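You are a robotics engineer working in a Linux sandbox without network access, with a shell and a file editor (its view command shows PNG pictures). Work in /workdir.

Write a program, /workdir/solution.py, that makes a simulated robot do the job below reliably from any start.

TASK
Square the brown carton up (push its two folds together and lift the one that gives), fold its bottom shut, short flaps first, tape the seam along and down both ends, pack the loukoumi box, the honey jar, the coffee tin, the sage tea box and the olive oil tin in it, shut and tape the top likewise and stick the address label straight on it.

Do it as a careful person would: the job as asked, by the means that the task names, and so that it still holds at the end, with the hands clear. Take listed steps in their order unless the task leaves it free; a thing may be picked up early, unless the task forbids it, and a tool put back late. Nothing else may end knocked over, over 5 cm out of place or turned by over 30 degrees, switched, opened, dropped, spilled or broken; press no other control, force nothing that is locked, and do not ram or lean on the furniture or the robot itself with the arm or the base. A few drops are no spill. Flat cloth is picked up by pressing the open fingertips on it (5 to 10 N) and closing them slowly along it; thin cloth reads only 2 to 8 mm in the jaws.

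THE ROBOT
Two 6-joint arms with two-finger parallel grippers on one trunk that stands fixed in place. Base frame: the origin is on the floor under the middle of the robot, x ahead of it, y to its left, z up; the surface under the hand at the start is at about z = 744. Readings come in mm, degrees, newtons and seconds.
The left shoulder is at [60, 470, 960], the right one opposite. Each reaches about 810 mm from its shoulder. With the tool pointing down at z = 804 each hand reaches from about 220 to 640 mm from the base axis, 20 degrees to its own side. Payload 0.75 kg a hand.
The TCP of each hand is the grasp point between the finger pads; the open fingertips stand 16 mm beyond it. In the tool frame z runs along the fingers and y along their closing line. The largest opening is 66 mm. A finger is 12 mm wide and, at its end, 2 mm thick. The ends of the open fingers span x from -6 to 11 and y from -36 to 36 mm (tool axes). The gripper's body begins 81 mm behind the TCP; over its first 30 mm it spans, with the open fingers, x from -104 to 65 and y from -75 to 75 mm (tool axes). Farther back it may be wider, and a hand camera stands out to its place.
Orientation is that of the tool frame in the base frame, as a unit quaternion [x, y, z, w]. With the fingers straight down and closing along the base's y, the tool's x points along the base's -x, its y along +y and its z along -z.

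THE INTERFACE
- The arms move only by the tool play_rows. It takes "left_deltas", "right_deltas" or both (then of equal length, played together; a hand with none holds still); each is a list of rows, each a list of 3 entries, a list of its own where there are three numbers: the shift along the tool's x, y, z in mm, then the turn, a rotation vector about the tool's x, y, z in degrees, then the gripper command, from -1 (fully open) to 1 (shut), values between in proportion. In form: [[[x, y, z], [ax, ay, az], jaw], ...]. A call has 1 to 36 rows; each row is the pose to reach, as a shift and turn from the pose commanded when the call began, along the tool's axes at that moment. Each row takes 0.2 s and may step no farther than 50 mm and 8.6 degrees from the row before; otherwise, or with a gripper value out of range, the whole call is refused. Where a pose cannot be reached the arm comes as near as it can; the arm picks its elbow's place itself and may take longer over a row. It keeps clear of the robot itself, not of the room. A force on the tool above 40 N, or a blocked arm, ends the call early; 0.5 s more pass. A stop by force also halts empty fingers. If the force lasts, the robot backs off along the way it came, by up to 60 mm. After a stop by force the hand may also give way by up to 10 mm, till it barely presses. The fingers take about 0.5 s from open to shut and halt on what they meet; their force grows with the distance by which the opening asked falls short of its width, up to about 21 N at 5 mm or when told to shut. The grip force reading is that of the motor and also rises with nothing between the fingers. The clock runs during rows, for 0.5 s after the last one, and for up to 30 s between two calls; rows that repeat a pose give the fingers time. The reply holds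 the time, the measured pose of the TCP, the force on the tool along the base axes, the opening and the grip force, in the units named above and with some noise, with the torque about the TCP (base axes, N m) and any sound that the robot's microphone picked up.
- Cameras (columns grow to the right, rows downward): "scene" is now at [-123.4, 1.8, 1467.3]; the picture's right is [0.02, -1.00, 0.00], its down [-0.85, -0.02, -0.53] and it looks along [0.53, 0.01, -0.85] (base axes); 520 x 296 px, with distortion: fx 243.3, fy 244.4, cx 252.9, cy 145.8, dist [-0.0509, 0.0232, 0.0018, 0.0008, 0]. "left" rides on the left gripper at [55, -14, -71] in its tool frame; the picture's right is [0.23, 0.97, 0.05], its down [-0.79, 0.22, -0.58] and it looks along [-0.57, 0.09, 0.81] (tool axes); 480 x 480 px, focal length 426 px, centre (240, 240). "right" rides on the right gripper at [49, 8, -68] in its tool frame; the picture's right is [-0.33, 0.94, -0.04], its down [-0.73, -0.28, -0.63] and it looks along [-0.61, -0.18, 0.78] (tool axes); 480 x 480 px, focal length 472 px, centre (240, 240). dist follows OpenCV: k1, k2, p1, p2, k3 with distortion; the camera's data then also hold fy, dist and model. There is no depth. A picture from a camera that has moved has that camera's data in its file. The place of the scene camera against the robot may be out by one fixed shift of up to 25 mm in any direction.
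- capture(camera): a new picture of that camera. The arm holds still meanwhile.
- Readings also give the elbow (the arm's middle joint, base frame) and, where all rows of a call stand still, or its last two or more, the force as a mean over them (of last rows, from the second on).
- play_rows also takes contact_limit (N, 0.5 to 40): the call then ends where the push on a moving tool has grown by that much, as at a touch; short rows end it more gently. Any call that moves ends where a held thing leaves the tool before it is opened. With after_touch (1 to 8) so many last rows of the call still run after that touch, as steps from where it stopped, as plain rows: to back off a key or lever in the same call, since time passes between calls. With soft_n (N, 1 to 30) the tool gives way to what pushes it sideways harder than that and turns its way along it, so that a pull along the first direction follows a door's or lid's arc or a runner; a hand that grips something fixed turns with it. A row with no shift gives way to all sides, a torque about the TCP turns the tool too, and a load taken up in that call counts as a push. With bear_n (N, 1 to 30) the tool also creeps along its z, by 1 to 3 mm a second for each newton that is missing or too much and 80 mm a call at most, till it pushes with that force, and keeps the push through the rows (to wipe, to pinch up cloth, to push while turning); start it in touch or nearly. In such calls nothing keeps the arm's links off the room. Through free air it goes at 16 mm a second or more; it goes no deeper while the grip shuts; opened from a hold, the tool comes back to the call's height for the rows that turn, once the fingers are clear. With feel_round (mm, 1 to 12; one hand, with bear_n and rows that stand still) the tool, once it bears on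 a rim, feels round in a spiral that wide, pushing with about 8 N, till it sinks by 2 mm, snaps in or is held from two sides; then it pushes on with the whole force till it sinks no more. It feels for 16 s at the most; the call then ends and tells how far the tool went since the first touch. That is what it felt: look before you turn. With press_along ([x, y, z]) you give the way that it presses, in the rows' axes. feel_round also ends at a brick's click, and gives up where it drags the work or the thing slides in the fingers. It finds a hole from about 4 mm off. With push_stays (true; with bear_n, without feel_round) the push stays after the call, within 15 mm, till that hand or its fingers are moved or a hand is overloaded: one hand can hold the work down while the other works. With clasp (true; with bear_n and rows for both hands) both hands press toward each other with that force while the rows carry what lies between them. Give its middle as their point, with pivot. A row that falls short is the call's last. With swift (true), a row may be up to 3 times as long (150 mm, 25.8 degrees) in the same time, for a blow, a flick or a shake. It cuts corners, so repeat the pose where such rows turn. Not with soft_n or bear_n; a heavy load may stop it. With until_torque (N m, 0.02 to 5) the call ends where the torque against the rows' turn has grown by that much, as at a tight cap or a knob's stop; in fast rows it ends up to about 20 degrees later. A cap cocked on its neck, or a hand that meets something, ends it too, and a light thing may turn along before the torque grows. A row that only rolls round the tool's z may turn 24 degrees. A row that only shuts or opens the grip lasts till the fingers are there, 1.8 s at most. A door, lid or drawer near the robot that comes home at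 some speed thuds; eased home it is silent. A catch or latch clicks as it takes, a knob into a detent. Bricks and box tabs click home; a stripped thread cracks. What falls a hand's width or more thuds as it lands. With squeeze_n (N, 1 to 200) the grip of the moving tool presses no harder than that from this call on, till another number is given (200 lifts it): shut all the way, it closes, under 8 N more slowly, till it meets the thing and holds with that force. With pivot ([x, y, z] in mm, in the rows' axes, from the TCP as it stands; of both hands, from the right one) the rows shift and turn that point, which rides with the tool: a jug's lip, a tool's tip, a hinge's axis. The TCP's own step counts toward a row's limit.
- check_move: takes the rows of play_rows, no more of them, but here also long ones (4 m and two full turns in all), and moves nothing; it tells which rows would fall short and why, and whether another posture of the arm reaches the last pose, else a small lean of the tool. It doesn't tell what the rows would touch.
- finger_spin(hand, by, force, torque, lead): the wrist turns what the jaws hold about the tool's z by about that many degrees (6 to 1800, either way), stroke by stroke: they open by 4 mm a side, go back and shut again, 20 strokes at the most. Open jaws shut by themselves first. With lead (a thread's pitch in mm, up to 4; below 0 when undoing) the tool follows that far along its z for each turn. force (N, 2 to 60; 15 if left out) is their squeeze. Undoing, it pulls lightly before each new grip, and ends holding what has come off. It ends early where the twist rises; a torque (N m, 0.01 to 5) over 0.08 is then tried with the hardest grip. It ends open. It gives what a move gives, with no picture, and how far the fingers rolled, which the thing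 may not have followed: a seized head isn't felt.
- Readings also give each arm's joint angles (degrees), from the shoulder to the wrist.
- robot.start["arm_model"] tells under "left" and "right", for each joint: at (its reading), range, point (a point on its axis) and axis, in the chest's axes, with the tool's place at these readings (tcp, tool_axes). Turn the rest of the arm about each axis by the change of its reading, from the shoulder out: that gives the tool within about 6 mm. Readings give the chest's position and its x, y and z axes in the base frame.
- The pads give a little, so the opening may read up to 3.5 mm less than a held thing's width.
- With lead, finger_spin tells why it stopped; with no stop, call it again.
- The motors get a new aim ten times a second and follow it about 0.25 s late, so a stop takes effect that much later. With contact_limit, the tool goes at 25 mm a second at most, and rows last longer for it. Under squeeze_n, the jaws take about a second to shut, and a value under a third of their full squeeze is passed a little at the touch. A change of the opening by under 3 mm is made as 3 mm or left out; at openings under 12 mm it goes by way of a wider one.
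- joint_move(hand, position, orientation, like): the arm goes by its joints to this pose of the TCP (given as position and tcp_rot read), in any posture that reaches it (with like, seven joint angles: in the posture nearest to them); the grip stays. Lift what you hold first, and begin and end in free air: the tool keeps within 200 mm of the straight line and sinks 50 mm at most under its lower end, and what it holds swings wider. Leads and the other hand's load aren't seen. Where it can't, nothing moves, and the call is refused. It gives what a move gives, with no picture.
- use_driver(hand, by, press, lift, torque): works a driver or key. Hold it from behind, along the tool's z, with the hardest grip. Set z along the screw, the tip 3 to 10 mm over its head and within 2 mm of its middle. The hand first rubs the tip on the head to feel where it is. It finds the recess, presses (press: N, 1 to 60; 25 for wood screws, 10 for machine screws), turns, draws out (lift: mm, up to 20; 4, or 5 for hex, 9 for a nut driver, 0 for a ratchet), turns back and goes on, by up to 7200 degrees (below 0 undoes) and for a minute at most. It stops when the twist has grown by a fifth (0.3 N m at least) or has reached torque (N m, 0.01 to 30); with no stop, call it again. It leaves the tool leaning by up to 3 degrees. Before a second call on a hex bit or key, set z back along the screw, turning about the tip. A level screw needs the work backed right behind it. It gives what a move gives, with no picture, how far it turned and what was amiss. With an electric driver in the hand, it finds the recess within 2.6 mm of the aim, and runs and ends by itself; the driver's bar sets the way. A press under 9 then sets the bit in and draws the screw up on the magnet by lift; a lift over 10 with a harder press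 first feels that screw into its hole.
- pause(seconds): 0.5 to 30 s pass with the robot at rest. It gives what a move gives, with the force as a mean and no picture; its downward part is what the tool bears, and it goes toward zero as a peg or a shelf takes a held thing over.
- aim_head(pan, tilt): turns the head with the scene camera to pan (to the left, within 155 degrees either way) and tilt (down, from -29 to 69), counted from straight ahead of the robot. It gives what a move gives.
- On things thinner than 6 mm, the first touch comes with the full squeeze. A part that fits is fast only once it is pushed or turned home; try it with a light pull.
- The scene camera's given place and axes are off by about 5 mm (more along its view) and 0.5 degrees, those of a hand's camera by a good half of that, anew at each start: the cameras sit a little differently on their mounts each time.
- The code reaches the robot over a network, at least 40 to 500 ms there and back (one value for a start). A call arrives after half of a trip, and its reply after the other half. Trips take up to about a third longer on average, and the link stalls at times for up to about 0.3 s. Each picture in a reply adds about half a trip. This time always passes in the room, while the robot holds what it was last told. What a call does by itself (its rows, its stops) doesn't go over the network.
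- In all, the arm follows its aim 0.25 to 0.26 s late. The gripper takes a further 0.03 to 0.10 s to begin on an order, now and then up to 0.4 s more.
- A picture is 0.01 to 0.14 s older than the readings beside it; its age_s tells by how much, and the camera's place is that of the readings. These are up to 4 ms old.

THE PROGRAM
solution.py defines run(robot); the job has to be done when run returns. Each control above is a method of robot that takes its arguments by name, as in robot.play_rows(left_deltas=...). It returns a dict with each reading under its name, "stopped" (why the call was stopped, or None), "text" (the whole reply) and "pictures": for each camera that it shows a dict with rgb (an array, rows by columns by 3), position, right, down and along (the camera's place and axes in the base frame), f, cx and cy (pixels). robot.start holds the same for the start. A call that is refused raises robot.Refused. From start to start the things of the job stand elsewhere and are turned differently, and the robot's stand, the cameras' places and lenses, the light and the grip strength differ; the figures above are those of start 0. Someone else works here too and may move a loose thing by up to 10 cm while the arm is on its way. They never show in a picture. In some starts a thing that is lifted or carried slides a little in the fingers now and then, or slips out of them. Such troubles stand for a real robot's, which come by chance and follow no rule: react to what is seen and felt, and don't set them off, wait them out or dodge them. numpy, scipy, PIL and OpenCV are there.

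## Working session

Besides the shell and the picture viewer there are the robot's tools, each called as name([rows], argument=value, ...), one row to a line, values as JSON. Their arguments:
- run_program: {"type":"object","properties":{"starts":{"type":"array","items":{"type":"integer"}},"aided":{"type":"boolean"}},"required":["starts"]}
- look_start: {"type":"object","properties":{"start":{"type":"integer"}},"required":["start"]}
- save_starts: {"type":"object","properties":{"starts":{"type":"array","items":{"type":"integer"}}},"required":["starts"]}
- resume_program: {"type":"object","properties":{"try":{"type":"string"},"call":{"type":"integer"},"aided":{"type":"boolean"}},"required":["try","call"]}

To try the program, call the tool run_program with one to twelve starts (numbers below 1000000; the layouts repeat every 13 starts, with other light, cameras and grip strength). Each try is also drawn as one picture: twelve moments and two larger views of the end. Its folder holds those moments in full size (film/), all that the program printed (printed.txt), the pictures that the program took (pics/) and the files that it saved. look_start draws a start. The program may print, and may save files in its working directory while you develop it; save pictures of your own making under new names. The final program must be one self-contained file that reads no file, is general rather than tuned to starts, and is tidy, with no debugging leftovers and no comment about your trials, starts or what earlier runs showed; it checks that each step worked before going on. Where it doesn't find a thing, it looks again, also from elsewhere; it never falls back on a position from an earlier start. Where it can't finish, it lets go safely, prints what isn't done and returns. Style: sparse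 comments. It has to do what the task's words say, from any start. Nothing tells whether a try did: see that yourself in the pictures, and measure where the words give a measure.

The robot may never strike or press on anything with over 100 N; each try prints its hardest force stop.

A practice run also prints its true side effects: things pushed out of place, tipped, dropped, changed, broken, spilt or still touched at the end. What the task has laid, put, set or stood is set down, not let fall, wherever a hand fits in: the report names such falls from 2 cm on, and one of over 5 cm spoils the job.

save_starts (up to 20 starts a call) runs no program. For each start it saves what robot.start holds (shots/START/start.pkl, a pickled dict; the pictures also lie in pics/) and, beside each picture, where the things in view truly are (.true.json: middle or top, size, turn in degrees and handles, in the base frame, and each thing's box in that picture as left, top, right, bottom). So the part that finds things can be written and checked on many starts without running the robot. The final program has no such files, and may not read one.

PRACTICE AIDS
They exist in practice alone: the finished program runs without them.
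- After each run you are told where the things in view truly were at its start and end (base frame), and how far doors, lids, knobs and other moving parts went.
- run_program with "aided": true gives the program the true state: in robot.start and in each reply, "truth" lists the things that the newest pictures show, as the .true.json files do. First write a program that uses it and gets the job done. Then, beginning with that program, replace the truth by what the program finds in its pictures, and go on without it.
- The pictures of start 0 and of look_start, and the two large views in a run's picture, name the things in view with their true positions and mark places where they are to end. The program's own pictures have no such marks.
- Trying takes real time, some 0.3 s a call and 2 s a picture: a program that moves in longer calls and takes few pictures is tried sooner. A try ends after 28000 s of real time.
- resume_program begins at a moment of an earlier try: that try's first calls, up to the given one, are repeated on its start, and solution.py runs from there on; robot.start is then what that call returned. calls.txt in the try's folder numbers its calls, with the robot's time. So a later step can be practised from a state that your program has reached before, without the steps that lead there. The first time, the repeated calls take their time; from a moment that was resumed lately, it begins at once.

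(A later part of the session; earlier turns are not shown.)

```bash
cd /workdir && cat src/kin.py src/calib.py src/motion.py
```

```text
import re
from contextlib import suppress
from copy import copy
from itertools import product

import cv2
import numpy as np
from scipy.optimize import least_squares
from scipy.spatial.transform import Rotation

X, Y, Z = np.eye(3)
SIDE = {"left": 1.0, "right": -1.0}


def vec(*a):
    return np.array(a, float)


def unit(v):
    v = np.asarray(v, float)
    return v / np.linalg.norm(v)


def norm(v):
    return float(np.linalg.norm(v))


def rot(axis, deg):
    return Rotation.from_rotvec(unit(axis) * np.radians(deg)).as_matrix()


def expm(v):
    return Rotation.from_rotvec(np.radians(v)).as_matrix()


def logm(R):
    return np.degrees(Rotation.from_matrix(R).as_rotvec())


def wrap(a, period=360.0):
    return (a + period / 2) % period - period / 2


def heading(v):
    return float(np.degrees(np.arctan2(v[1], v[0])))


def sind(a):
    return np.sin(np.radians(a))


def cosd(a):
    return np.cos(np.radians(a))


def frame(z, x=None, y=None):
    """Tool axes from the fingers' direction and a hint for one other axis."""
    z = unit(z)
    if x is not None:
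        y = unit(np.cross(z, x))
    x = unit(np.cross(y, z))
    return np.column_stack([x, np.cross(z, x), z])


UPPER, CRANK, FORE, HAND = 305.94, 11.31, 300.0, 200.0
LIMITS = np.array([[-175, 175], [-104, 70], [20, 170], [-175, 175], [-105, 126], [-175, 175]], float)


def shoulder(hand):
    return vec(60, 470 * SIDE[hand], 960)


def plane_turn(a, i, j):
    c, s = cosd(a), sind(a)
    R = np.zeros(np.shape(a) + (3, 3))
    R[..., i, i], R[..., i, j], R[..., j, i], R[..., j, j], R[..., 3 - i - j, 3 - i - j] = c, -s, s, c, 1
    return R


def turn_y(a):
    return plane_turn(a, 2, 0)


def turn_z(a):
    return plane_turn(a, 0, 1)


def chain(hand, q):
    """Elbow, wrist, TCP and tool axes at the six joint angles q, or at a whole array of such."""
    s, q = SIDE[hand], np.moveaxis(q, -1, 0)
    R = turn_z(-s * q[0])
    elbow = shoulder(hand) + UPPER * (R @ turn_y(q[1] + CRANK))[..., 2]
    R = R @ turn_y(q[1] + q[2])
    wrist = elbow + FORE * R[..., 2]
    R = R @ turn_z(-s * q[3]) @ turn_y(q[4]) @ turn_z(-s * q[5])
    return elbow, wrist, wrist + HAND * R[..., 2], R


def postures(hand, p, R):
    """The two elbow-up postures for a pose; out of reach, the elbow comes out straight."""
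    s = SIDE[hand]
    w = p - HAND * R[..., 2] - shoulder(hand)
    d = np.linalg.norm(w, axis=-1)
    az = np.degrees(np.arctan2(w[..., 1], w[..., 0]))
    bend = np.degrees(np.arccos(np.clip((d * d - UPPER ** 2 - FORE ** 2) / (2 * UPPER * FORE), -1, 1)))
    lift = np.degrees(np.arccos(w[..., 2] / d) - np.arcsin(np.clip(FORE * sind(bend) / d, -1, 1)))
    W = np.swapaxes(turn_z(az) @ turn_y(lift + bend), -1, -2) @ R
    b = np.degrees(np.arccos(np.clip(W[..., 2, 2], -1, 1)))
    a = np.degrees(np.arctan2(W[..., 1, 2], W[..., 0, 2]))
    c = np.degrees(np.arctan2(W[..., 2, 1], -W[..., 2, 0]))
    return np.array([np.stack([-s * az, lift - CRANK, bend + CRANK, wrap(-s * (a + k)), sign * b, wrap(-s * (c + k))], -1)
                     for k, sign in ((0, 1), (180, -1))])


def margin(q):
    return np.minimum(q - LIMITS[:, 0], LIMITS[:, 1] - q).min(-1)


def jacobian(hand, q):
    """TCP shift (mm) and turn (degrees) for one degree of each joint."""
    s = SIDE[hand]
    elbow, wrist, p, R = chain(hand, q)
    across = turn_z(-s * q[0])[:, 1]
    fore = (wrist - elbow) / FORE
    axes = np.array([-s * Z, across, across, -s * fore, rot(fore, -s * q[3]) @ across, -s * R[:, 2]])
    points = np.array([shoulder(hand), shoulder(hand), elbow, wrist, wrist, wrist])
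    return np.vstack([np.radians(np.cross(axes, p - points)).T, axes.T])


def torques(hand, q, point, force):
    """Joint torques (N m) of a force that acts on the tool at this point."""
    J = jacobian(hand, q)
    return (np.degrees(J[:3]).T @ force + J[3:].T @ np.cross(point - chain(hand, q)[2], force)) / 1000


def own_weight(hand, q):
    elbow, wrist, _, R = chain(hand, q)
    t = torques(hand, q, wrist + R @ vec(-12, 0, 80), -7.85 * Z)
    t[:3] += torques(hand, q, 0.4 * elbow + 0.6 * wrist, -7.35 * Z)[:3]
    t[:2] += torques(hand, q, 0.3 * shoulder(hand) + 0.7 * elbow, -7.85 * Z)[:2]
    return t


# ---------------------------------------------------------------- calibration

# Joint zeros, shoulder shift, bending of three joints, camera shift and camera turn.
SPREAD = vec(1, .5, .6, 2.5, 1.5, 3, 2.5, 2.5, 2, .15, .25, .25, 2, 2, 3, .25, .25, .25)


def joint_error(trim, weight):
    return trim[:6] + np.r_[0, 0, trim[9:12], 0] * weight


class View:
    """A picture and the pose of its camera."""

    def __init__(self, picture, arm=None):
        self.rgb = np.ascontiguousarray(picture["rgb"], np.uint8)
        self.focal = vec(picture["f"], picture.get("fy", picture["f"]))
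        self.centre = vec(picture["cx"], picture["cy"]) - 0.5
        self.dist = picture.get("dist")
        self.p = vec(*picture["position"])
        self.R = Rotation.from_matrix(np.column_stack([picture[k] for k in ("right", "down", "along")])).as_matrix()
        self.free = np.ones(self.rgb.shape[:2], bool)
        self.hand, self.told = arm and arm.name, (self.p, self.R)
        self.tones, self.maps = None, {}
        if arm:
            self.q, self.weight = arm.q.copy(), own_weight(arm.name, arm.q)
            _, _, p, R = chain(arm.name, arm.q)
            self.mount = arm.mount
            gap = np.r_[self.p - self.R @ self.mount[1].T @ self.mount[0] - p, logm(self.R @ self.mount[1].T @ R.T)]
            self.q += joint_step(arm.name, arm.q, gap)
            self.place(arm.trim)

    def place(self, trim):
        if not self.hand:
            self.p, self.R = self.told[0] + trim[:3], expm(trim[3:]) @ self.told[1]
            return self
        _, _, p, R = chain(self.hand, self.q + joint_error(trim, self.weight))
        self.p = p + trim[6:9] + R @ (self.mount[0] + trim[12:15])
        self.R = R @ expm(trim[15:18]) @ self.mount[1]
        return self

    def project(self, points):
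        q = (np.atleast_2d(points) - self.p) @ self.R
        u = q[:, :2] / np.maximum(q[:, 2:], 1.0)
        if self.dist is not None:
            k1, k2, p1, p2 = self.dist[:4]
            a, b = np.clip(u, -2, 2).T
            r = a * a + b * b
            k = 1 + k1 * r + k2 * r * r
            u = np.column_stack([a * k + 2 * p1 * a * b + p2 * (r + 2 * a * a),
                                 b * k + 2 * p2 * a * b + p1 * (r + 2 * b * b)])
        return u * self.focal + self.centre

    def rays(self, pixels):
        u = (np.atleast_2d(pixels) - self.centre) / self.focal
        if self.dist is not None:
            u = cv2.undistortPoints(u[:, None], np.eye(3), np.asarray(self.dist, float))[:, 0]
        return np.column_stack([u, np.ones(len(u))]) @ self.R.T

    def on_level(self, pixels, z):
        d = self.rays(pixels)
        return self.p + d * ((z - self.p[2]) / np.minimum(d[:, 2:], -1e-3))


def joint_step(hand, q, gap):
    scale = vec(1, 1, 1, 2, 2, 2)
    J = jacobian(hand, q) * scale[:, None]
    return np.linalg.solve(J.T @ J + 0.3 * np.eye(6), J.T @ (gap * scale))


def feature_tracks(views):
    sift = cv2.SIFT_create(1200, contrastThreshold=0.015)
    spots, codes = [], []
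    for v in views:
        keys, d = sift.detectAndCompute(cv2.cvtColor(v.rgb, cv2.COLOR_RGB2GRAY), v.free.astype(np.uint8))
        d = np.zeros((0, 128), np.float32) if d is None else d
        spots.append(np.array([k.pt for k in keys]).reshape(-1, 2) - 0.25)
        codes.append(np.sqrt(d / (d.sum(1, keepdims=True) + 1e-6)))
    parent = {}

    def root(x):
        while parent.setdefault(x, x) != x:
            x = parent[x]
        return x

    for i, a in enumerate(views):
        for j, b in enumerate(views[:i]):
            if min(len(codes[i]), len(codes[j])) < 15:
                continue
            alike = codes[i] @ codes[j].T
            rows = np.arange(len(alike))
            best = np.argpartition(-alike, 1, axis=1)[:, :2]
            d = np.sqrt(np.maximum(2 - 2 * alike[rows[:, None], best], 0))
            ok = (d[:, 0] < 0.78 * d[:, 1]) & (alike.argmax(0)[best[:, 0]] == rows)
            if ok.sum() < 15:
                continue
            ia, ib = rows[ok], best[ok, 0]
            _, good = cv2.findEssentialMat((spots[i][ia] - a.centre) / a.focal, (spots[j][ib] - b.centre) / b.focal,
                                           np.eye(3), cv2.RANSAC, 0.999, 0.003)
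            if good is not None and good.sum() >= 13:
                for x, y in zip(ia[good[:, 0] > 0], ib[good[:, 0] > 0]):
                    parent[root((i, x))] = root((j, y))
    tracks = {}
    for x in list(parent):
        tracks.setdefault(root(x), []).append((x[0], spots[x[0]][x[1]]))
    return [t for t in tracks.values() if len({i for i, _ in t}) == len(t)]


def adjust(views, tracks):
    """Bundle adjustment of both arms' trims; also gives their covariance and the points seen."""
    points, seen = [], []
    for track in tracks:
        rays = [(views[i].p, unit(views[i].rays(u)[0])) for i, u in track]
        A = sum(np.eye(3) - np.outer(d, d) for _, d in rays) + 0.004 * np.eye(3)
        x = np.linalg.solve(A, sum(p - d * (d @ p) for p, d in rays) + 0.004 * (rays[0][0] + 700 * rays[0][1]))
        if all(unit(x - p) @ d > cosd(9) and norm(x - p) > 130 for p, d in rays):
            seen += [(i, len(points), *u) for i, u in track]
            points.append(x)
    if len(points) < 100:
        return None
    points, seen = np.array(points), np.array(seen)
    I, J = seen[:, 0].astype(int), seen[:, 1].astype(int)
    focal, centre = np.array([v.focal for v in views])[I], np.array([v.centre for v in views])[I]
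    n = len(SPREAD)
    is_right = np.array([v.hand == "right" for v in views])
    trims, prior = np.zeros((2, n)), np.tile(SPREAD ** -2, 2)

    def poses(t):
        placed = [v.place(t[int(r)]) for v, r in zip(views, is_right)]
        return np.array([v.p for v in placed])[I], np.array([v.R for v in placed])[I]

    def misses(pose, pts):
        q = np.einsum("ni,nij->nj", pts[J] - pose[0], pose[1])
        return q[:, :2] / np.maximum(q[:, 2:], 20) * focal + centre - seen[:, 2:]

    for turn in range(26):
        pose = poses(trims)
        r = misses(pose, points)
        w = (max(1.0, 30 * 0.8 ** turn) ** 2 + (r ** 2).sum(1))[:, None] ** -0.5
        A = np.stack([(misses(poses(trims + 1e-3 * e), points) - r) * w for e in np.eye(n)], 2) * 1e3
        A = np.concatenate([A * ~is_right[I, None, None], A * is_right[I, None, None]], 2)
        B = np.stack([(misses(pose, points + 1e-3 * e) - r) * w for e in np.eye(3)], 2) * 1e3
        r = r * w
        H, W, g = np.zeros((len(points), 3, 3)), np.zeros((len(points), 3, 2 * n)), np.zeros((len(points), 3))
        np.add.at(H, J, B.transpose(0, 2, 1) @ B)
        np.add.at(W, J, B.transpose(0, 2, 1) @ A)
        np.add.at(g, J, np.einsum("nij,ni->nj", B, r))
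        H = np.linalg.inv(H + 1e-4 * np.trace(H, axis1=1, axis2=2)[:, None, None] * np.eye(3) + 1e-12 * np.eye(3))
        A, HW = A.reshape(-1, 2 * n), (H @ W).reshape(-1, 2 * n)
        S = A.T @ A - W.reshape(-1, 2 * n).T @ HW + np.diag(prior)
        step = -np.linalg.solve(S, A.T @ r.ravel() + prior * trims.ravel() - HW.T @ g.ravel())
        points = points - np.einsum("nij,nj->ni", H, g + W @ step)
        trims = trims + step.reshape(2, n)
    worst = np.zeros(len(points))
    np.maximum.at(worst, J, np.linalg.norm(misses(poses(trims), points), axis=1))
    return trims, np.linalg.inv(S), points[worst < 1.5]


# ---------------------------------------------------------------- motion

class Trouble(Exception):
    """A step did not work."""


def expect(holds, otherwise):
    if not holds:
        raise Trouble(otherwise)


SAG = vec(0, .17, .09, .75, .48, 1.5)          # degrees per N m of the arm's own weight
GIVE = vec(.7, .25, .2, .9, .7, 2.5)           # degrees per N m of outer load
RUB = vec(.12, .31, .39, .25, .25, .25)        # degrees by which a joint trails
RUB_LOAD = vec(0, .065, .03, 0, 0, 0)
OPEN, SHUT, TIP = -1.0, 1.0, 16.0
DOWN = frame(-Z, x=-X)
NO_PUSH = np.zeros(3)


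def jaw_for(width):
    return float(np.clip(1 - width / 33.0, -1, 1))


class Way:
    """A waypoint: the TCP's true pose, the jaw command and the force to exert there."""

    def __init__(self, p, R, jaw=None, push=NO_PUSH):
        self.p, self.R, self.jaw, self.push = np.asarray(p, float), R, jaw, np.asarray(push, float)


def tip_at(point, R, jaw=None, push=NO_PUSH):
    return Way(point - TIP * R[:, 2], R, jaw, push)


class Arm:
    def __init__(self, name, start):
        self.name, self.side = name, SIDE[name]
        self.trim = np.zeros(len(SPREAD))
        self.read(start)
        camera, R = View(start["pictures"][name]), Rotation.from_quat(start[name + "_tcp_rot"]).as_matrix()
        self.mount = R.T @ (camera.p - start[name + "_position"]), R.T @ camera.R
        self.aim, self.aim_q = Way(self.p, self.R, OPEN), self.q.copy()
        self.sent, self.gripped = None, False
        self.trail, self.bias, self.rub = np.zeros(6), np.zeros(6), RUB.copy()
        self.load, self.load_at, self.push_at, self.held = 0.0, np.zeros(3), np.zeros(3), []

    def read(self, reply):
        n = self.name
        q = np.delete(reply[n + "_joint angles"], 2)
        _, _, p, R = chain(n, q)
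        told = Rotation.from_quat(reply[n + "_tcp_rot"]).as_matrix()
        self.q = q + joint_step(n, q, np.r_[reply[n + "_position"] - p, logm(told @ R.T)])
        self.true_q = self.q + joint_error(self.trim, own_weight(n, self.q))
        _, _, p, self.R = chain(n, self.true_q)
        self.p = p + self.trim[6:9]
        self.force, self.width = vec(*reply[n + "_ft_force"]), reply[n + "_grip_width"]

    @property
    def tip(self):
        return self.p + TIP * self.R[:, 2]

    def solve(self, p, R, near=None, slack=1.0):
        """The posture for this pose that is nearest to near, if it is within the limits."""
        qs = postures(self.name, p - self.trim[6:9], R)
        if near is not None:
            qs = sorted(qs, key=lambda q: np.abs(wrap(q - near)).sum())[:1]
        qs = [q for q in qs if margin(q - self.trim[:6]) >= slack]
        return qs[0] if qs else None

    def learn(self, share):
        """Makes up from now on for a share of what the joints have just missed their aim by."""
        miss = np.clip(joint_step(self.name, self.q, np.r_[self.aim.p - self.p, logm(self.aim.R @ self.R.T)]), -1.2, 1.2)
        self.bias = np.clip(self.bias + share / 2 * miss, -1.2, 1.2)
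        self.rub = np.clip(self.rub + share / 2 * miss * self.trail, 0, 1.5)

    def command(self, q, way, trail):
        """The pose to ask for so that the soft joints come to rest at q."""
        weight = own_weight(self.name, q)
        outer = torques(self.name, q, way.p + way.R @ self.load_at, -self.load * Z)
        outer -= torques(self.name, q, way.p + way.R @ self.push_at, way.push)
        asked = q - joint_error(self.trim, weight) - SAG * weight - GIVE * outer + self.bias
        asked += (self.rub + RUB_LOAD * np.abs(weight + outer)) * trail
        return chain(self.name, np.clip(asked, LIMITS[:, 0] + 0.3, LIMITS[:, 1] - 0.3))[2:]


class Rig:
    def __init__(self, robot):
        self.robot = robot
        self.left, self.right = Arm("left", robot.start), Arm("right", robot.start)
        self.arms = (self.left, self.right)

    def call(self, name, **args):
        try:
            reply = getattr(self.robot, name)(**args)
        except self.robot.Refused as why:
            raise Trouble(f"{name} was refused: {why}")
        if "left_position" in reply:
            for arm in self.arms:
                arm.read(reply)
        return reply

    def jump(self, arm, p, R, q=None):
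        """Goes by the joints, through free air."""
        q = arm.solve(p, R) if q is None else q
        if q is None:
            raise Trouble(f"out of the {arm.name} hand's reach")
        way = Way(p, R, arm.aim.jaw)
        trail = np.clip(arm.trail + (q - arm.aim_q) / 0.15, -1, 1)
        self.send(arm, (way, q, trail, arm.command(q, way, trail)))

    def send(self, arm, row):
        _, q, _, (p, R) = row
        reply = self.call("joint_move", hand=arm.name, position=p.tolist(), like=np.insert(q, 2, 0).tolist(),
                          orientation=Rotation.from_matrix(R).as_quat().tolist())
        arm.aim, arm.aim_q, arm.trail, arm.sent = row
        self.check(reply, [arm])

    def resume(self, arm):
        if arm.sent is None:
            self.jump(arm, arm.aim.p, arm.aim.R, arm.aim_q)

    def check(self, reply, arms):
        why = reply["stopped"] or next((key for key in reply if "out of reach" in key), None)
        if why:
            for arm in arms:
                arm.aim, arm.aim_q, arm.sent = Way(arm.p, arm.R, arm.aim.jaw), arm.true_q, None
            raise Trouble(f"the arm was stopped: {why}")

    def move(self, arm, *ways, **how):
        self.move_both({arm: ways}, **how)

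    def move_both(self, paths, step=25.0, turn=6.0, free=False, **options):
        """Straight lines through the waypoints, which the hands reach together; free: they end touching nothing."""
        for arm in paths:
            self.resume(arm)
        rows = {arm: [(arm.aim, arm.aim_q, arm.trail, arm.sent)] for arm in paths}
        for k in range(max(map(len, paths.values()))):
            legs = {arm: (rows[arm][-1][0], ways[min(k, len(ways) - 1)]) for arm, ways in paths.items()}
            n = max(max(norm(b.p - a.p) / step, norm(logm(a.R.T @ b.R)) / turn, norm(b.push - a.push) / 3, 1)
                    for a, b in legs.values())
            n = int(np.ceil(n - 1e-6))
            for arm, (a, b) in legs.items():
                spin = logm(a.R.T @ b.R)
                for t in np.arange(1, n + 1) / n:
                    way = Way(a.p + t * (b.p - a.p), a.R @ expm(t * spin), a.jaw if b.jaw is None else b.jaw,
                              a.push + t * (b.push - a.push))
                    _, before, trail, _ = rows[arm][-1]
                    q = arm.solve(way.p, way.R, before)
                    if q is None or np.abs(q - before).max() > 45:
                        raise Trouble(f"out of the {arm.name} hand's reach")
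                    trail = np.clip(trail + (q - before) / 0.15, -1, 1)
                    rows[arm].append((way, q, trail, arm.command(q, way, trail)))
        self.play(rows, options)
        for arm in paths if free else ():
            arm.learn(0.85)

    def play(self, rows, options):
        k = 1
        while k < len(next(iter(rows.values()))):
            steps = [(r, r[k][3][0] - r[k - 1][3][0], logm(r[k - 1][3][1].T @ r[k][3][1])) for r in rows.values()]
            if all(norm(shift) < 48 and norm(turn) < 8.3 for _, shift, turn in steps):
                k += 1
                continue
            for r, shift, turn in steps:
                p, R = r[k - 1][3]
                r.insert(k, (*r[k][:3], (p + shift / 2, R @ expm(turn / 2))))
        total, first = len(next(iter(rows.values()))), 1
        while first < total:
            end = first + 1
            while end < min(total, first + 36) and all(
                    norm(logm(arm.sent[1].T @ r[end][3][1])) < 150 for arm, r in rows.items()):
                end += 1
            deltas = {}
            for arm, r in rows.items():
                p0, R0 = arm.sent
                deltas[arm.name + "_deltas"] = [[(R0.T @ (p - p0)).tolist(), logm(R0.T @ R).tolist(), way.jaw]
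                                                for way, _, _, (p, R) in r[first:end]]
            reply = self.call("play_rows", **deltas, **options)
            gave = re.search(r"row (\d+).*held thing left", reply["stopped"] or "")
            if gave and not any(arm.gripped for arm in rows):
                # A flap that gives way between the fingers ends the call like a lost load.
                end = min(end, first + int(gave[1]))
                for arm, r in rows.items():
                    self.send(arm, r[end - 1])
            else:
                for arm, r in rows.items():
                    arm.aim, arm.aim_q, arm.trail, arm.sent = r[end - 1]
                self.check(reply, rows)
            first = end

    def jaws(self, arm, jaw, rows=3, **options):
        arm.gripped = False
        self.move(arm, *[Way(arm.aim.p, arm.aim.R, jaw, arm.aim.push)] * rows, **options)

    def grasp(self, arm, name, width, slack, squeeze=200):
        self.jaws(arm, SHUT, 7, squeeze_n=squeeze)
        expect(abs(arm.width - width) < slack, f"missed the {name}")
        arm.gripped = True

    def look(self, arm=None):
        camera = arm.name if arm else "scene"
        return View(self.call("capture", camera=camera)["pictures"][camera], arm)
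```

```bash
cd /workdir && cat src/plan.py src/carton.py src/dev.py
```

```text
# ---------------------------------------------------------------- planning

class Box:
    def __init__(self, p, R, size, touch=0.0):
        """touch: how far up from their tips the fingers may meet it."""
        self.p, self.R, self.half, self.touch = np.asarray(p, float), R, np.asarray(size, float) / 2, touch


def touched(boxes, depth=15.0):
    return [Box(b.p, b.R, 2 * b.half, depth) for b in boxes]


def distance(p, boxes):
    return np.min([np.linalg.norm(np.maximum(np.abs((p - b.p) @ b.R) - b.half, 0), axis=-1) for b in boxes], 0)


PLATFORM = Box((-150, 0, 730), np.eye(3), (670, 1470, 266))    # with the margin that the robot keeps from it
STRIDE = vec(.6, .6, .5, .2, .25, .15)                          # checks for each degree that a joint turns
FINGER_LEVELS = vec(1, 8, 16, 25, 36, 48, 61, 78)
PALM = [(x, y, -86, 14) for x in (-10, 10) for y in (-62, -38, -13, 13, 38, 62)] + \
       [(x, y, z, 17) for x, z in ((-91, -112), (-72, -120)) for y in (-9, 9)] + \
       [(-48, 0, -125, 14), (-10, 0, -116, 32), (0, 0, -155, 36), (0, 0, -200, 30)]


def hand_balls(arm, width):
    """Balls that fill the hand and its load: tool-frame centre, radius and distance from the fingertips."""
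    balls = []
    for h in FINGER_LEVELS:
        r, wide = min(1 + 0.15 * h, 10), 22 if h > 70 else 6 + 0.35 * h
        balls += [(2 + x * (wide - r), y * (width / 2 + 0.1 * min(h, 61) + r), TIP - h, r, h)
                  for x in (-1, 1) for y in (-1, 1)]
    lens = arm.mount[0] - 11 * arm.mount[1][:, 2]
    rest = PALM + [(*lens, 15), (lens[0] - 20, lens[1], -86, 8)] + list(arm.held)
    return np.array(balls + [(*b, 999) for b in rest])


def arm_balls(arm, q, width):
    balls = hand_balls(arm, width)
    elbow, wrist, p, R = chain(arm.name, q)
    t = np.linspace(0.12, 1, 8)[:, None]
    elbow, wrist = elbow[..., None, :], wrist[..., None, :]
    centres = np.concatenate([p[..., None, :] + balls[:, :3] @ np.swapaxes(R, -1, -2), wrist + t * (elbow - wrist),
                              elbow + t[:6:2] * (shoulder(arm.name) - elbow)], -2)
    return centres + arm.trim[6:9], np.r_[balls[:, 3], [30] * 7, [45] * 4], np.r_[balls[:, 4], [999] * 11]


def leaning(tilt, toward, roll=0):
    """Tool axes: fingers tilted from straight down toward a heading, camera below them when not rolled."""
    return turn_z(toward) @ turn_y(180 - tilt) @ turn_z(roll)


def back(way, by, up=0.0, jaw=None):
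    return Way(way.p - by * way.R[:, 2] + up * Z, way.R, jaw)


class Planner(Rig):
    def __init__(self, robot):
        super().__init__(robot)
        self.table, self.room = None, {}
        self.random = np.random.default_rng(0)

    def other(self, arm):
        return self.left if arm is self.right else self.right

    def obstacles(self):
        return sum(self.room.values(), [PLATFORM])

    def clearance(self, arm, q, boxes=(), width=None, mate=None):
        """The least gap between the arm at the postures q and the room, these boxes and the other arm."""
        c, r, level = arm_balls(arm, q, arm.width if width is None else width)
        c = c.astype(np.float32)
        gap = (c[..., 2] - r - self.table)[..., level > 30].min(-1)
        for b in [*self.obstacles(), *boxes]:
            d = np.abs((c - b.p.astype(np.float32)) @ b.R.astype(np.float32)) - b.half.astype(np.float32)
            out = np.maximum(d, 0)
            d = np.sqrt(np.einsum("...i,...i", out, out)) - r
            gap = np.minimum(gap, d[..., level > b.touch].min(-1))
        if mate is not False:
            other = self.other(arm)
            mate_q, mate_width = mate or (other.aim_q, other.width)
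            k, s, _ = arm_balls(other, mate_q, mate_width)
            c, r, k, s = c[..., 8:, :], r[8:], k[..., 8:, :].astype(np.float32), s[8:]
            d = (c * c).sum(-1)[..., None] + (k * k).sum(-1)[..., None, :] - 2 * c @ np.swapaxes(k, -1, -2)
            gap = np.minimum(gap, ((np.sqrt(np.abs(d)) - s).min(-1) - r).min(-1) - 12)
        return gap

    def choose(self, arm, options, boxes=(), width=None, costs=0.0, room=15.0, least=2.0, mate=None, here=False):
        """The best of several paths of equal length, and its postures.

        boxes may hold one list for each waypoint; with here, the path goes on from the arm's present posture."""
        expect(options, f"no place for the {arm.name} hand")
        p, R = np.array([[w.p for w in o] for o in options]), np.array([[w.R for w in o] for o in options])
        q = postures(arm.name, p - arm.trim[6:9], R)
        run = np.concatenate([np.broadcast_to(arm.aim_q, q[:, :, :1].shape), q], 2)
        steps = np.abs(np.diff(run, axis=2)).max(-1)
        slack, bent, elbow = margin(q - arm.trim[:6]).min(-1), np.abs(q[..., 4]).min(-1), q[..., 2].min(-1)
        score = 0.5 * np.minimum(slack - 10, 0) + 0.3 * np.minimum(bent - 25, 0) + 0.3 * np.minimum(elbow - 50, 0)
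        score -= costs + 0.01 * steps.sum(-1) + 0.01 * np.abs(q[..., 3]).max(-1)
        score[(slack < 2.5) | (bent < 8) | (steps[..., 0 if here else 1:].max(-1, initial=0) > 75)] = -np.inf
        order = np.argsort(-score, axis=None)
        score, q = score.ravel(), q.reshape(-1, *q.shape[2:])
        order, best, nearest = order[np.isfinite(score[order])], (-np.inf, None), -np.inf
        for first in range(0, len(order), 40):
            batch = order[first:first + 40]
            if score[batch[0]] <= best[0]:
                break
            if len(boxes) and isinstance(boxes[0], list):
                mates = [mate and (np.atleast_2d(mate[0])[min(k, len(np.atleast_2d(mate[0])) - 1)], mate[1])
                         for k in range(len(boxes))]
                gap = np.min([self.clearance(arm, q[batch, k], b, width, mates[k]) for k, b in enumerate(boxes)], 0)
            else:
                gap = self.clearance(arm, q[batch], boxes, width, mate).min(-1)
            total = np.where(gap >= least, score[batch] + np.minimum(gap - room, 0), -np.inf)
            nearest = max(nearest, gap.max())
            if total.max() > best[0]:
                best = total.max(), batch[total.argmax()], gap[total.argmax()]
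        if best[1] is None:
            raise Trouble(f"no room for the {arm.name} hand ({nearest:.0f} mm)")
        self.rating = best[0], best[2]
        return options[best[1] % len(options)], q[best[1]]

    def route(self, arm, goal, boxes, width):
        """Postures that lead to the goal without a collision."""
        ends = np.array([arm.aim_q, goal])
        gaps = self.clearance(arm, ends, boxes, width)

        def advance(a, b, room):
            """The last free posture on the straight way from a to b."""
            path = np.linspace(a, b, int(np.abs(b - a) @ STRIDE) + 2)
            need = np.minimum(room, (gaps - 2 + room / 20 * np.abs(path[:, None] - ends) @ STRIDE).min(1))
            twist = np.cumsum(np.abs(path[:, 4]) < 10) * abs(path[1, 3] - path[0, 3])
            for k in range(0, len(path), 40):
                bad = (self.clearance(arm, path[k:k + 40], boxes, width) < need[k:k + 40]) | (twist[k:k + 40] > 18)
                if bad.any():
                    return path[max(k + bad.argmax() - 4, 0)]
            return b

        def shortened(path, room):
            path = [path[0], *[q for a, b in zip(path, path[1:]) for q in np.linspace(a, b, 4)[1:]]]
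            kept = [0]
            while kept[-1] < len(path) - 1:
                kept.append(next((k for k in range(len(path) - 1, kept[-1] + 1, -1)
                                  if advance(path[kept[-1]], path[k], room) is path[k]), kept[-1] + 1))
            return [path[k] for k in kept]

        for room, patience in ((25.0, 60), (14.0, 100), (6.0, 2000)):
            if advance(arm.aim_q, goal, room) is goal:
                return list(ends)
            trees = [[ends[0]]], [[ends[1]]]
            for n in range(patience):
                aim = ends[0] + (goal - ends[0]) * np.clip(self.random.random() + 0.25 * self.random.normal(size=6), 0, 1)
                aim += min(0.4 + n / 30, 1.6) * (self.random.normal(size=6) * vec(15, 15, 18, 25, 30, 25) + vec(-6, -18, 0, 0, 0, 0))
                aim = np.clip(aim, LIMITS[:, 0] + 8, LIMITS[:, 1] - 8)
                for tree in trees[::1 if n % 2 else -1]:
                    branch = min(tree, key=lambda b: norm((b[-1] - aim) * STRIDE))
                    aim = advance(branch[-1], aim, room)
                    tree.append(branch + [aim])
                if trees[0][-1][-1] is trees[1][-1][-1]:
                    return shortened(shortened(trees[1][-1] + trees[0][-1][-2::-1], room)[::-1], room)
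        raise Trouble(f"no free way for the {arm.name} arm")

    def travel(self, arm, goal, boxes=(), jaw=None, pace=1.0):
        """Goes to a posture by the joints, around what is in the way."""
        self.resume(arm)
        jaw = arm.aim.jaw if jaw is None else jaw
        corners = self.route(arm, goal, boxes, max(arm.width, 33 * (1 - jaw)))
        rows = [(arm.aim, arm.aim_q, arm.trail, arm.sent)]
        for a, b in zip(corners, corners[1:]):
            _, _, p, R = chain(arm.name, np.linspace(a, b, 21))
            turn = max(norm(logm(u.T @ v)) for u, v in zip(R, R[1:]))
            n = max(20 * np.linalg.norm(np.diff(p, axis=0), axis=1).max() / 35, 20 * turn / 5.8, np.abs(b - a).max() / 9)
            for q in np.linspace(a, b, int(n / pace) + 2)[1:]:
                _, _, p, R = chain(arm.name, q)
                way = Way(p + arm.trim[6:9], R, jaw)
                trail = np.clip(rows[-1][2] + (q - rows[-1][1]) / 0.15, -1, 1)
                rows.append((way, q, trail, arm.command(q, way, trail)))
        self.play({arm: rows}, {})
        if np.abs(arm.true_q - goal).max() > 30 or norm(arm.p - arm.aim.p) > 8 or norm(logm(arm.R.T @ arm.aim.R)) > 2.5:
            self.jump(arm, arm.aim.p, arm.aim.R, goal)
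        arm.learn(0.5)

    def approach(self, arm, options, boxes=(), jaw=None, **how):
        """Chooses a path and goes to its beginning; gives the rest of it."""
        ways, q = self.choose(arm, options, boxes, None if jaw is None else 33 * (1 - jaw), **how)
        self.travel(arm, q[0], boxes[0] if len(boxes) and isinstance(boxes[0], list) else boxes, jaw)
        return ways[1:]

    def start_both(self, plans, boxes, jaw):
        """Brings both hands to the beginnings of their paths; gives the rest of these."""
        for arm, (_, q) in plans.items():
            if self.clearance(arm, q[0]) < min(15, self.clearance(arm, q[0], mate=False)) and arm is self.left:
                self.park(self.right, boxes)
            self.travel(arm, q[0], boxes, jaw)
        return {arm: ways[1:] for arm, (ways, _) in plans.items()}

    def park(self, arm, boxes=(), jaw=None):
        home = Way(vec(330, 480 * arm.side, 1040), DOWN)
        if norm(arm.aim.p - home.p) > 1:
            self.approach(arm, [[home]], boxes, jaw)

    def face(self, arm, eye, target, boxes=()):
        """Points the hand's camera at the target from about this place."""
        options, costs = [], []
        inward = unit((shoulder(arm.name) - eye) * [1, 1, 0])
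        for shift in (0, 40, 80, 130, 200):
            for rise in (0, 50, -50):
                at = eye + shift * inward + rise * Z
                for roll in range(0, 360, 20):
                    R = frame(target - at, x=vec(.3, .9, .1)) @ turn_z(roll) @ arm.mount[1].T
                    options.append([Way(at - R @ arm.mount[0], R)])
                    costs.append(0.15 * (shift + abs(rise)))
        self.approach(arm, options, boxes, None if arm.held else OPEN, costs=np.array(costs), room=35, least=15)
        return arm


# ---------------------------------------------------------------- the carton

LONG, SHORT, FLAP, BOARD = 240.0, 160.0, 81.0, 4.0
FRONT, RIGHT, BACK, LEFT = range(4)
HEAD, FOOT = -1, 1


class Carton:
    """p is the front wall's middle; the axes run to the right, from head to foot and toward the back wall.

    The head is the end that is being worked on: first the bottom, then the top."""

    def __init__(self, p, R, opening, flaps=None):
        self.p, self.R, self.opening = np.asarray(p, float), R, opening
        self.flaps = dict(flaps or {(wall, end): 0.0 for wall in range(4) for end in (HEAD, FOOT)})

    def but(self, flaps=None, opening=None):
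        return Carton(self.p, self.R, self.opening if opening is None else opening, {**self.flaps, **(flaps or {})})

    def moved(self, middle, turn=np.eye(3)):
        return Carton(middle + turn @ (self.p - self.middle), turn @ self.R, self.opening, self.flaps)

    def half_turned(self):
        """The same carton, with its walls named from the other side."""
        return Carton(self.p + SHORT * self.across, self.R * [-1, 1, -1], self.opening,
                      {((wall + 2) % 4, end): f for (wall, end), f in self.flaps.items()})

    def upended(self):
        """The same carton, with its other end named the head."""
        return Carton(self.p + SHORT * self.across, self.R * [1, -1, -1], 180 - self.opening,
                      {((2 - wall) % 4, -end): f for (wall, end), f in self.flaps.items()})

    @property
    def yaw(self):
        return heading(self.R[:, 0])

    @property
    def stand(self):
        """The height of its middle when it stands on its foot."""
        return 52.5 if self.flaps[FRONT, FOOT] > 45 else 131.5

    @property
    def across(self):
        return self.R @ vec(cosd(self.opening), 0, sind(self.opening))

    @property
    def middle(self):
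        return self.p + SHORT / 2 * self.across

    def wall(self, wall):
        """The middle of a wall's inner face, the way along it, its outward normal, its length and its height."""
        a, d = self.R[:, 0], self.across
        along = (a, d, -a, -d)[wall]
        p = self.middle + (-SHORT * d, LONG * a, SHORT * d, -LONG * a)[wall] / 2
        return p, along, np.cross(self.R[:, 1], along), (LONG, SHORT)[wall % 2], (101.0, 93.0)[wall % 2]

    def flap(self, wall, end, angle=None):
        """The middle of a flap's crease, the way along the crease, the way to its edge and its outward normal."""
        p, along, out, _, height = self.wall(wall)
        f, up = self.flaps[wall, end] if angle is None else angle, end * self.R[:, 1]
        return p + BOARD / 2 * out + height / 2 * up, along, up * cosd(f) - out * sind(f), out * cosd(f) + up * sind(f)

    def boards(self):
        boards = {}
        for wall in range(4):
            p, along, out, length, height = self.wall(wall)
            boards[wall] = Box(p + BOARD / 2 * out, np.column_stack([along, self.R[:, 1], out]), (length, height, BOARD))
            for end in (HEAD, FOOT):
                p, along, way, out = self.flap(wall, end)
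                boards[wall, end] = Box(p + FLAP / 2 * way, np.column_stack([along, way, out]),
                                        (length - 8, FLAP, BOARD))
        return boards

    def boxes(self, *touch, depth=15.0):
        return [Box(b.p, b.R, 2 * b.half, depth * (key in touch)) for key, b in self.boards().items()]


class Thing:
    """p is its middle; its length lies along yaw."""

    def __init__(self, name, p, yaw, size):
        self.name, self.p, self.yaw, self.size = name, np.asarray(p, float), yaw, np.asarray(size, float)
        self.round = name in ("honey jar", "coffee tin")

    def at(self, p, yaw):
        return Thing(self.name, p, yaw, self.size)

    def box(self):
        return Box(self.p, turn_z(self.yaw), self.size * (vec(.9, .9, 1) if self.round else 1))


import pickle, json, os, time, traceback, glob
np.set_printoptions(precision=1, suppress=True, linewidth=190)
LOG = open("log.txt", "w")
REC, VIEWS, TRUTH, STATES, SEEN = [], [], {}, {}, []
DEV = dict(n=0, moved=0, off=None, t0=time.time())
DRY = os.getcwd().startswith("/tmp/dry")
def log(*a): print(*a, file=LOG, flush=True)
def ff(a): return " ".join("%.0f" % k for k in np.atleast_1d(a)).replace("-0", "0")
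_call, _look, _check = Rig.call, Sight.look, Rig.check
def dev_call(self, name, **kw):
    DEV["n"] += 1
    r = _call(self, name, **kw)
    for t in r.get("truth", []) if name == "capture" else []:
        TRUTH[t["name"]] = dict(t, n=DEV["n"])
    if name != "capture":
        DEV["moved"] = DEV["n"]
        REC.append(dict(n=DEV["n"], f=name, kw=kw, r={k: v for k, v in r.items() if k not in ("truth", "text")}))
        if r.get("stopped") or r.get("heard"): log(DEV["n"], "  !!", r.get("stopped") or "", r.get("heard") or "")
    return r
def dev_check(self, reply, arms):
    for a in arms:
        log(DEV["n"], a.name[0], "p", a.p.round(), "e", a.p - a.aim.p, logm(a.R @ a.aim.R.T), "q", a.q.round(), "F", a.force.round(), "w", a.width)
        REC[-1][a.name] = dict(q=a.q, true_q=a.true_q, aim_q=a.aim_q, sent=a.sent, p=a.p, R=a.R, aim=(a.aim.p, a.aim.R, a.aim.push), trail=a.trail)
    _check(self, reply, arms)
def fresh(): return {k: t for k, t in TRUTH.items() if t["n"] >= DEV["moved"]}
def dev_look(self, arm=None):
    v = _look(self, arm)
    v.n, v.truth = DEV["n"], fresh()
    VIEWS.append(dict(vars(v), tones=None, maps={}))
    log(DEV["n"], "pic", arm.name if arm else "scene")
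    return v
Rig.call, Sight.look, Rig.check = dev_call, dev_look, dev_check
NAMES = dict(front=FRONT, right=RIGHT, back=BACK, left=LEFT)
def true_carton(guess, truth=None):
    pts, flaps, opening = {}, {}, None
    for k, t in (truth or fresh()).items():
        w = k.split()
        if w[1:2] != ["carton"] or w[-1] == "inside": continue
        key = FRONT if len(w) == 2 else NAMES[w[2]] if w[3] == "wall" else (NAMES[w[2]], HEAD if w[3] == "bottom" else FOOT)
        pts[key] = mine(t["centre"])
        if isinstance(key, tuple): flaps[key] = t["now"]
        elif key: opening = 180 - t["now"] if key == BACK else t["now"]
    if len(pts) < 3 or opening is None: return None
    B = Carton(np.zeros(3), np.eye(3), opening).but(flaps).boards()
    m, w = np.array([B[k].p for k in pts]), np.array(list(pts.values()))
    R = Rotation.align_vectors(w - w.mean(0), m - m.mean(0))[0].as_matrix()
    c = Carton(w.mean(0) - R @ m.mean(0), R, opening, {k: flaps.get(k, np.nan) for k in guess.flaps})
    return max([c, c.half_turned(), c.upended(), c.upended().half_turned()], key=lambda k: np.trace(k.R.T @ guess.R))
def mine(p):
    return vec(*p) if DEV["off"] is None else DEV["off"][0] @ p + DEV["off"][1]
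def tell(c):
    if c is None: return "-"
    return f"({ff(c.middle)}) y{c.yaw:.0f} t{np.degrees(np.arccos(min(1, abs(c.R[2]).max()))):.0f} o{c.opening:.0f} H[{ff([c.flaps[w,HEAD] for w in range(4)])}]"
def diff(c, t):
    if t is None: return ""
    return f"({ff(c.middle - t.middle)}) y{c.yaw - t.yaw:.1f} o{c.opening - t.opening:.0f} H[{ff([c.flaps[w,HEAD] - t.flaps[w,HEAD] for w in range(4)])}]"
_fit = fit
def fit(models, *a, **k):
    _fit(models, *a, **k); DEV["match"] = DEV.get("match", []) + ["%.2f/%d" % (models[0].match, models[0].tries)]
def state(g): return pickle.dumps(({k: v for k, v in vars(g).items() if k != "robot"}, DEV["off"]))
def real(g): return not isinstance(g, Rehearsal)
def wrapped(cls, name, after=None, keep=False):
    old = getattr(cls, name)
    def new(g, *a, **k):
        if not real(g): return old(g, *a, **k)
        n = DEV["n"]
        if keep:
            STATES.setdefault(n, state(g)); log(f"== {n} {name} {' '.join(x if isinstance(x, str) else ff(x) for x in a if isinstance(x, (str, int, float, np.ndarray)))} {time.time() - DEV['t0']:.0f}s")
        else: SEEN.append((name, n, state(g), pickle.dumps(a))); DEV["match"] = []
        r = None
        try:
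            r = old(g, *a, **k); return r
        except Trouble as e:
            DEV.get("last") is e or log(DEV["n"], "  TROUBLE", name, e); DEV["last"] = e; raise
        finally:
            if after: after(g, r, *a)
    setattr(cls, name, new)
def ms(): m = DEV["match"]; return " ".join(m[:1] + sorted(m[1:])[-1:])
def after_survey(g, r):
    k = [k for k in g.things if k in TRUTH]
    if len(k) > 2:
        m, w = np.array([TRUTH[n]["centre"] for n in k]), np.array([g.things[n].p for n in k])
        R = turn_z(logm(Rotation.align_vectors((w - w.mean(0)) * [1, 1, 0], (m - m.mean(0)) * [1, 1, 0])[0].as_matrix())[2])
        DEV["off"] = R, w.mean(0) - R @ m.mean(0); log("   found", len(k), "off", ff((w - m).mean(0)), "worst", ff(np.abs(w - m @ R.T - DEV["off"][1]).max(0)), "C", diff(g.carton, true_carton(g.carton, TRUTH)))
def after_carton(g, r, *a): log("   C", DEV["n"], tell(g.carton), ms(), "err", diff(g.carton, true_carton(g.carton)))
def after_thing(g, r, name):
    t = fresh().get(name); log("   T", DEV["n"], name, r and ff(r.p), ms(), t and r and "err " + ff(r.p - mine(t["centre"])) + " tilt %s" % t["tilt"])
def after_confirm(g, r, arm, th):
    t = fresh().get(th.name); log("   conf", DEV["n"], r is not None and ff(r), ms(), t and "true " + ff(mine(t["centre"]) - th.p))
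def true_roller(g):
    t = fresh().get(GUN)
    if not t: return None
    R = g.right; c, h = R.R.T @ (mine(t['centre']) - R.p), R.R.T @ (mine(t['handles'][0]) - R.p)
    u = unit((c - h) * [1, 0, 1]); G = np.column_stack([u, Y, np.cross(u, Y)])
    return h - G @ vec(-96, -16.5, 29) + G @ ROLLER
def after_gun(g, r):
    t = true_roller(g); log("   G", DEV["n"], ff(g.gun[0] + g.gun[1] @ ROLLER), ms(), t is not None and "true " + ff(t))
def spy(g):
    if DRY or not TRUTH or not SPY: return
    g.look(); k = true_carton(g.carton); s = tell(k); t = fresh().get(GUN)
    if g.gun and k and t:
        cc, h = mine(t['centre']), mine(t['handles'][0]); a, n = k.R[:, 0], k.R[:, 2]
        r = rot(n, -18.3) @ unit(cc - h) * 236.5 + h - k.middle - 64.5 * Z; u = rot(n, -10) @ unit(cc - h)
        s += ' roller s %.0f z %.0f o %.0f lean %.0f' % (r @ a, r[2], r @ n, np.degrees(np.arctan2(-u @ a, -u[2])))
    elif k: s += " tips " + " | ".join(ff((a.tip - k.middle) @ k.R) for a in g.arms)
    log("   spy", DEV["n"], s, "F", ff(g.left.force), "|", ff(g.right.force))
def inside(g, *a):
    c = true_carton(g.carton) or g.carton
    log("   in", *[f"{k[:3]}({ff(((mine(t['centre']) - c.middle) @ c.R)[[0, 2]])}) y{wrap(t['yaw'] - c.yaw, 180):.0f} t{t['tilt']:.0f} z{t['foot_top_z'][0] - g.table:.0f}" for k, t in fresh().items() if k in GOODS and norm(t["centre"] - c.middle) < 150])
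Job.spy, SPY, Job.debug = spy, True, lambda g, *a: log("   dbg", *[x if isinstance(x, str) else ff(x) for x in a])
if DRY:
    expect = lambda h, w: h or w.startswith(("missed", "the ")) or (_ for _ in ()).throw(Trouble(w))
    for k in ("see_carton", "see_thing", "see_gun", "confirm"): setattr(Sight, k, getattr(Rehearsal, k))
    Taping.check_strip = Rehearsal.check_strip
    Sight.survey = lambda g: (vars(g).update(pickle.load(open(f"/workdir/cal/g{os.environ['ST']}.pkl", "rb"))), [g.park(a) for a in g.arms])
else:
    for k, f in dict(see_carton=after_carton, see_thing=after_thing, confirm=after_confirm, see_gun=after_gun).items(): wrapped(Sight, k, f)
for k, f in dict(survey=after_survey, drag=None, unfold=None, lock=None, stand_up=None, lay_over=None, slide=None, pack=inside, bring_near=None, make_room=inside, hold_square=None,
                 fold_flaps=None, square_up=None, at_best_spot=None, shut_bottom=None, finish_bottom=None, fill=None, shut_top=None, finish_top=None, address=None, lay_strip=None, take_label=None, lay_label=None, seek=None).items(): wrapped(Job, k, f, True)
_choose, _travel = Planner.choose, Planner.travel
def dev_choose(self, arm, options, *a, **k):
    w, q = _choose(self, arm, options, *a, **k); z = w[-1].R[:, 2]
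    if real(self): DEV[tuple(q[0])] = ("   chose", arm.name[0], options.index(w), "of", len(options), "score %.1f gap %.1f" % self.rating, "tilt %.0f toward %.0f" % (np.degrees(np.arccos(min(1, -z[2]))), heading(z)), q[-1].round())
    return w, q
def dev_travel(self, arm, goal, *a, **k):
    if tuple(goal) in DEV: log(*DEV.pop(tuple(goal)))
    _travel(self, arm, goal, *a, **k)
Planner.choose, Planner.travel = dev_choose, dev_travel
_play = Rig.play
def dev_play(self, rows, options):
    n = DEV.get("slow")
    if not n or sys._getframe(1).f_code.co_name == "travel": return _play(self, rows, options)
    for k in range(0, len(next(iter(rows.values()))) - 1, n):
        _play(self, {a: r[k:k + n + 1] for a, r in rows.items()}, options); spy(self)
        for a in DEV.get("cams", ""): self.look(self.left if a == "l" else self.right)
Rig.play = dev_play
import sys, types
for _k in (Arm, Way, Box, Carton, Thing, Cameras):
    _k.__module__ = "off"; setattr(sys.modules.setdefault("off", types.ModuleType("off")), _k.__name__, _k)
def restore(robot, run, call):
    d = glob.glob(f"/workdir/runs/{run}")[0]; g = Job.__new__(Job)
    STATES.update({k: v for k, v in pickle.load(open(d + "/states.pkl", "rb")).items() if k <= call})
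    v, DEV["off"] = pickle.loads(STATES[call]); vars(g).update(v, robot=robot); DEV["n"] = DEV["moved"] = call
    for a in g.arms:
        if DRY: robot.put(a.name, *a.sent, np.insert(a.q, 2, 0).tolist())
        else: a.read(robot.start)
    TRUTH["x"] = dict(n=-1)
    return g
def run(robot):
    try:
        g = main(robot)
        STATES[DEV["n"]] = state(g); log(f"== {DEV['n']} end {time.time() - DEV['t0']:.0f}s")
    except Exception:
        e = traceback.format_exc().split("\n"); log("FAIL " + " > ".join(k for k in (l.split(" in ")[-1] for l in e if l.startswith("  File")) if k not in "run main <lambda> new at_best_spot dev_play dev_check move_both <genexpr> dev_choose dev_travel".split()), e[-2])
    for k, v in dict(rec=REC, views=VIEWS, states=STATES, seen=SEEN).items(): pickle.dump(v, open(k + ".pkl", "wb"))
```

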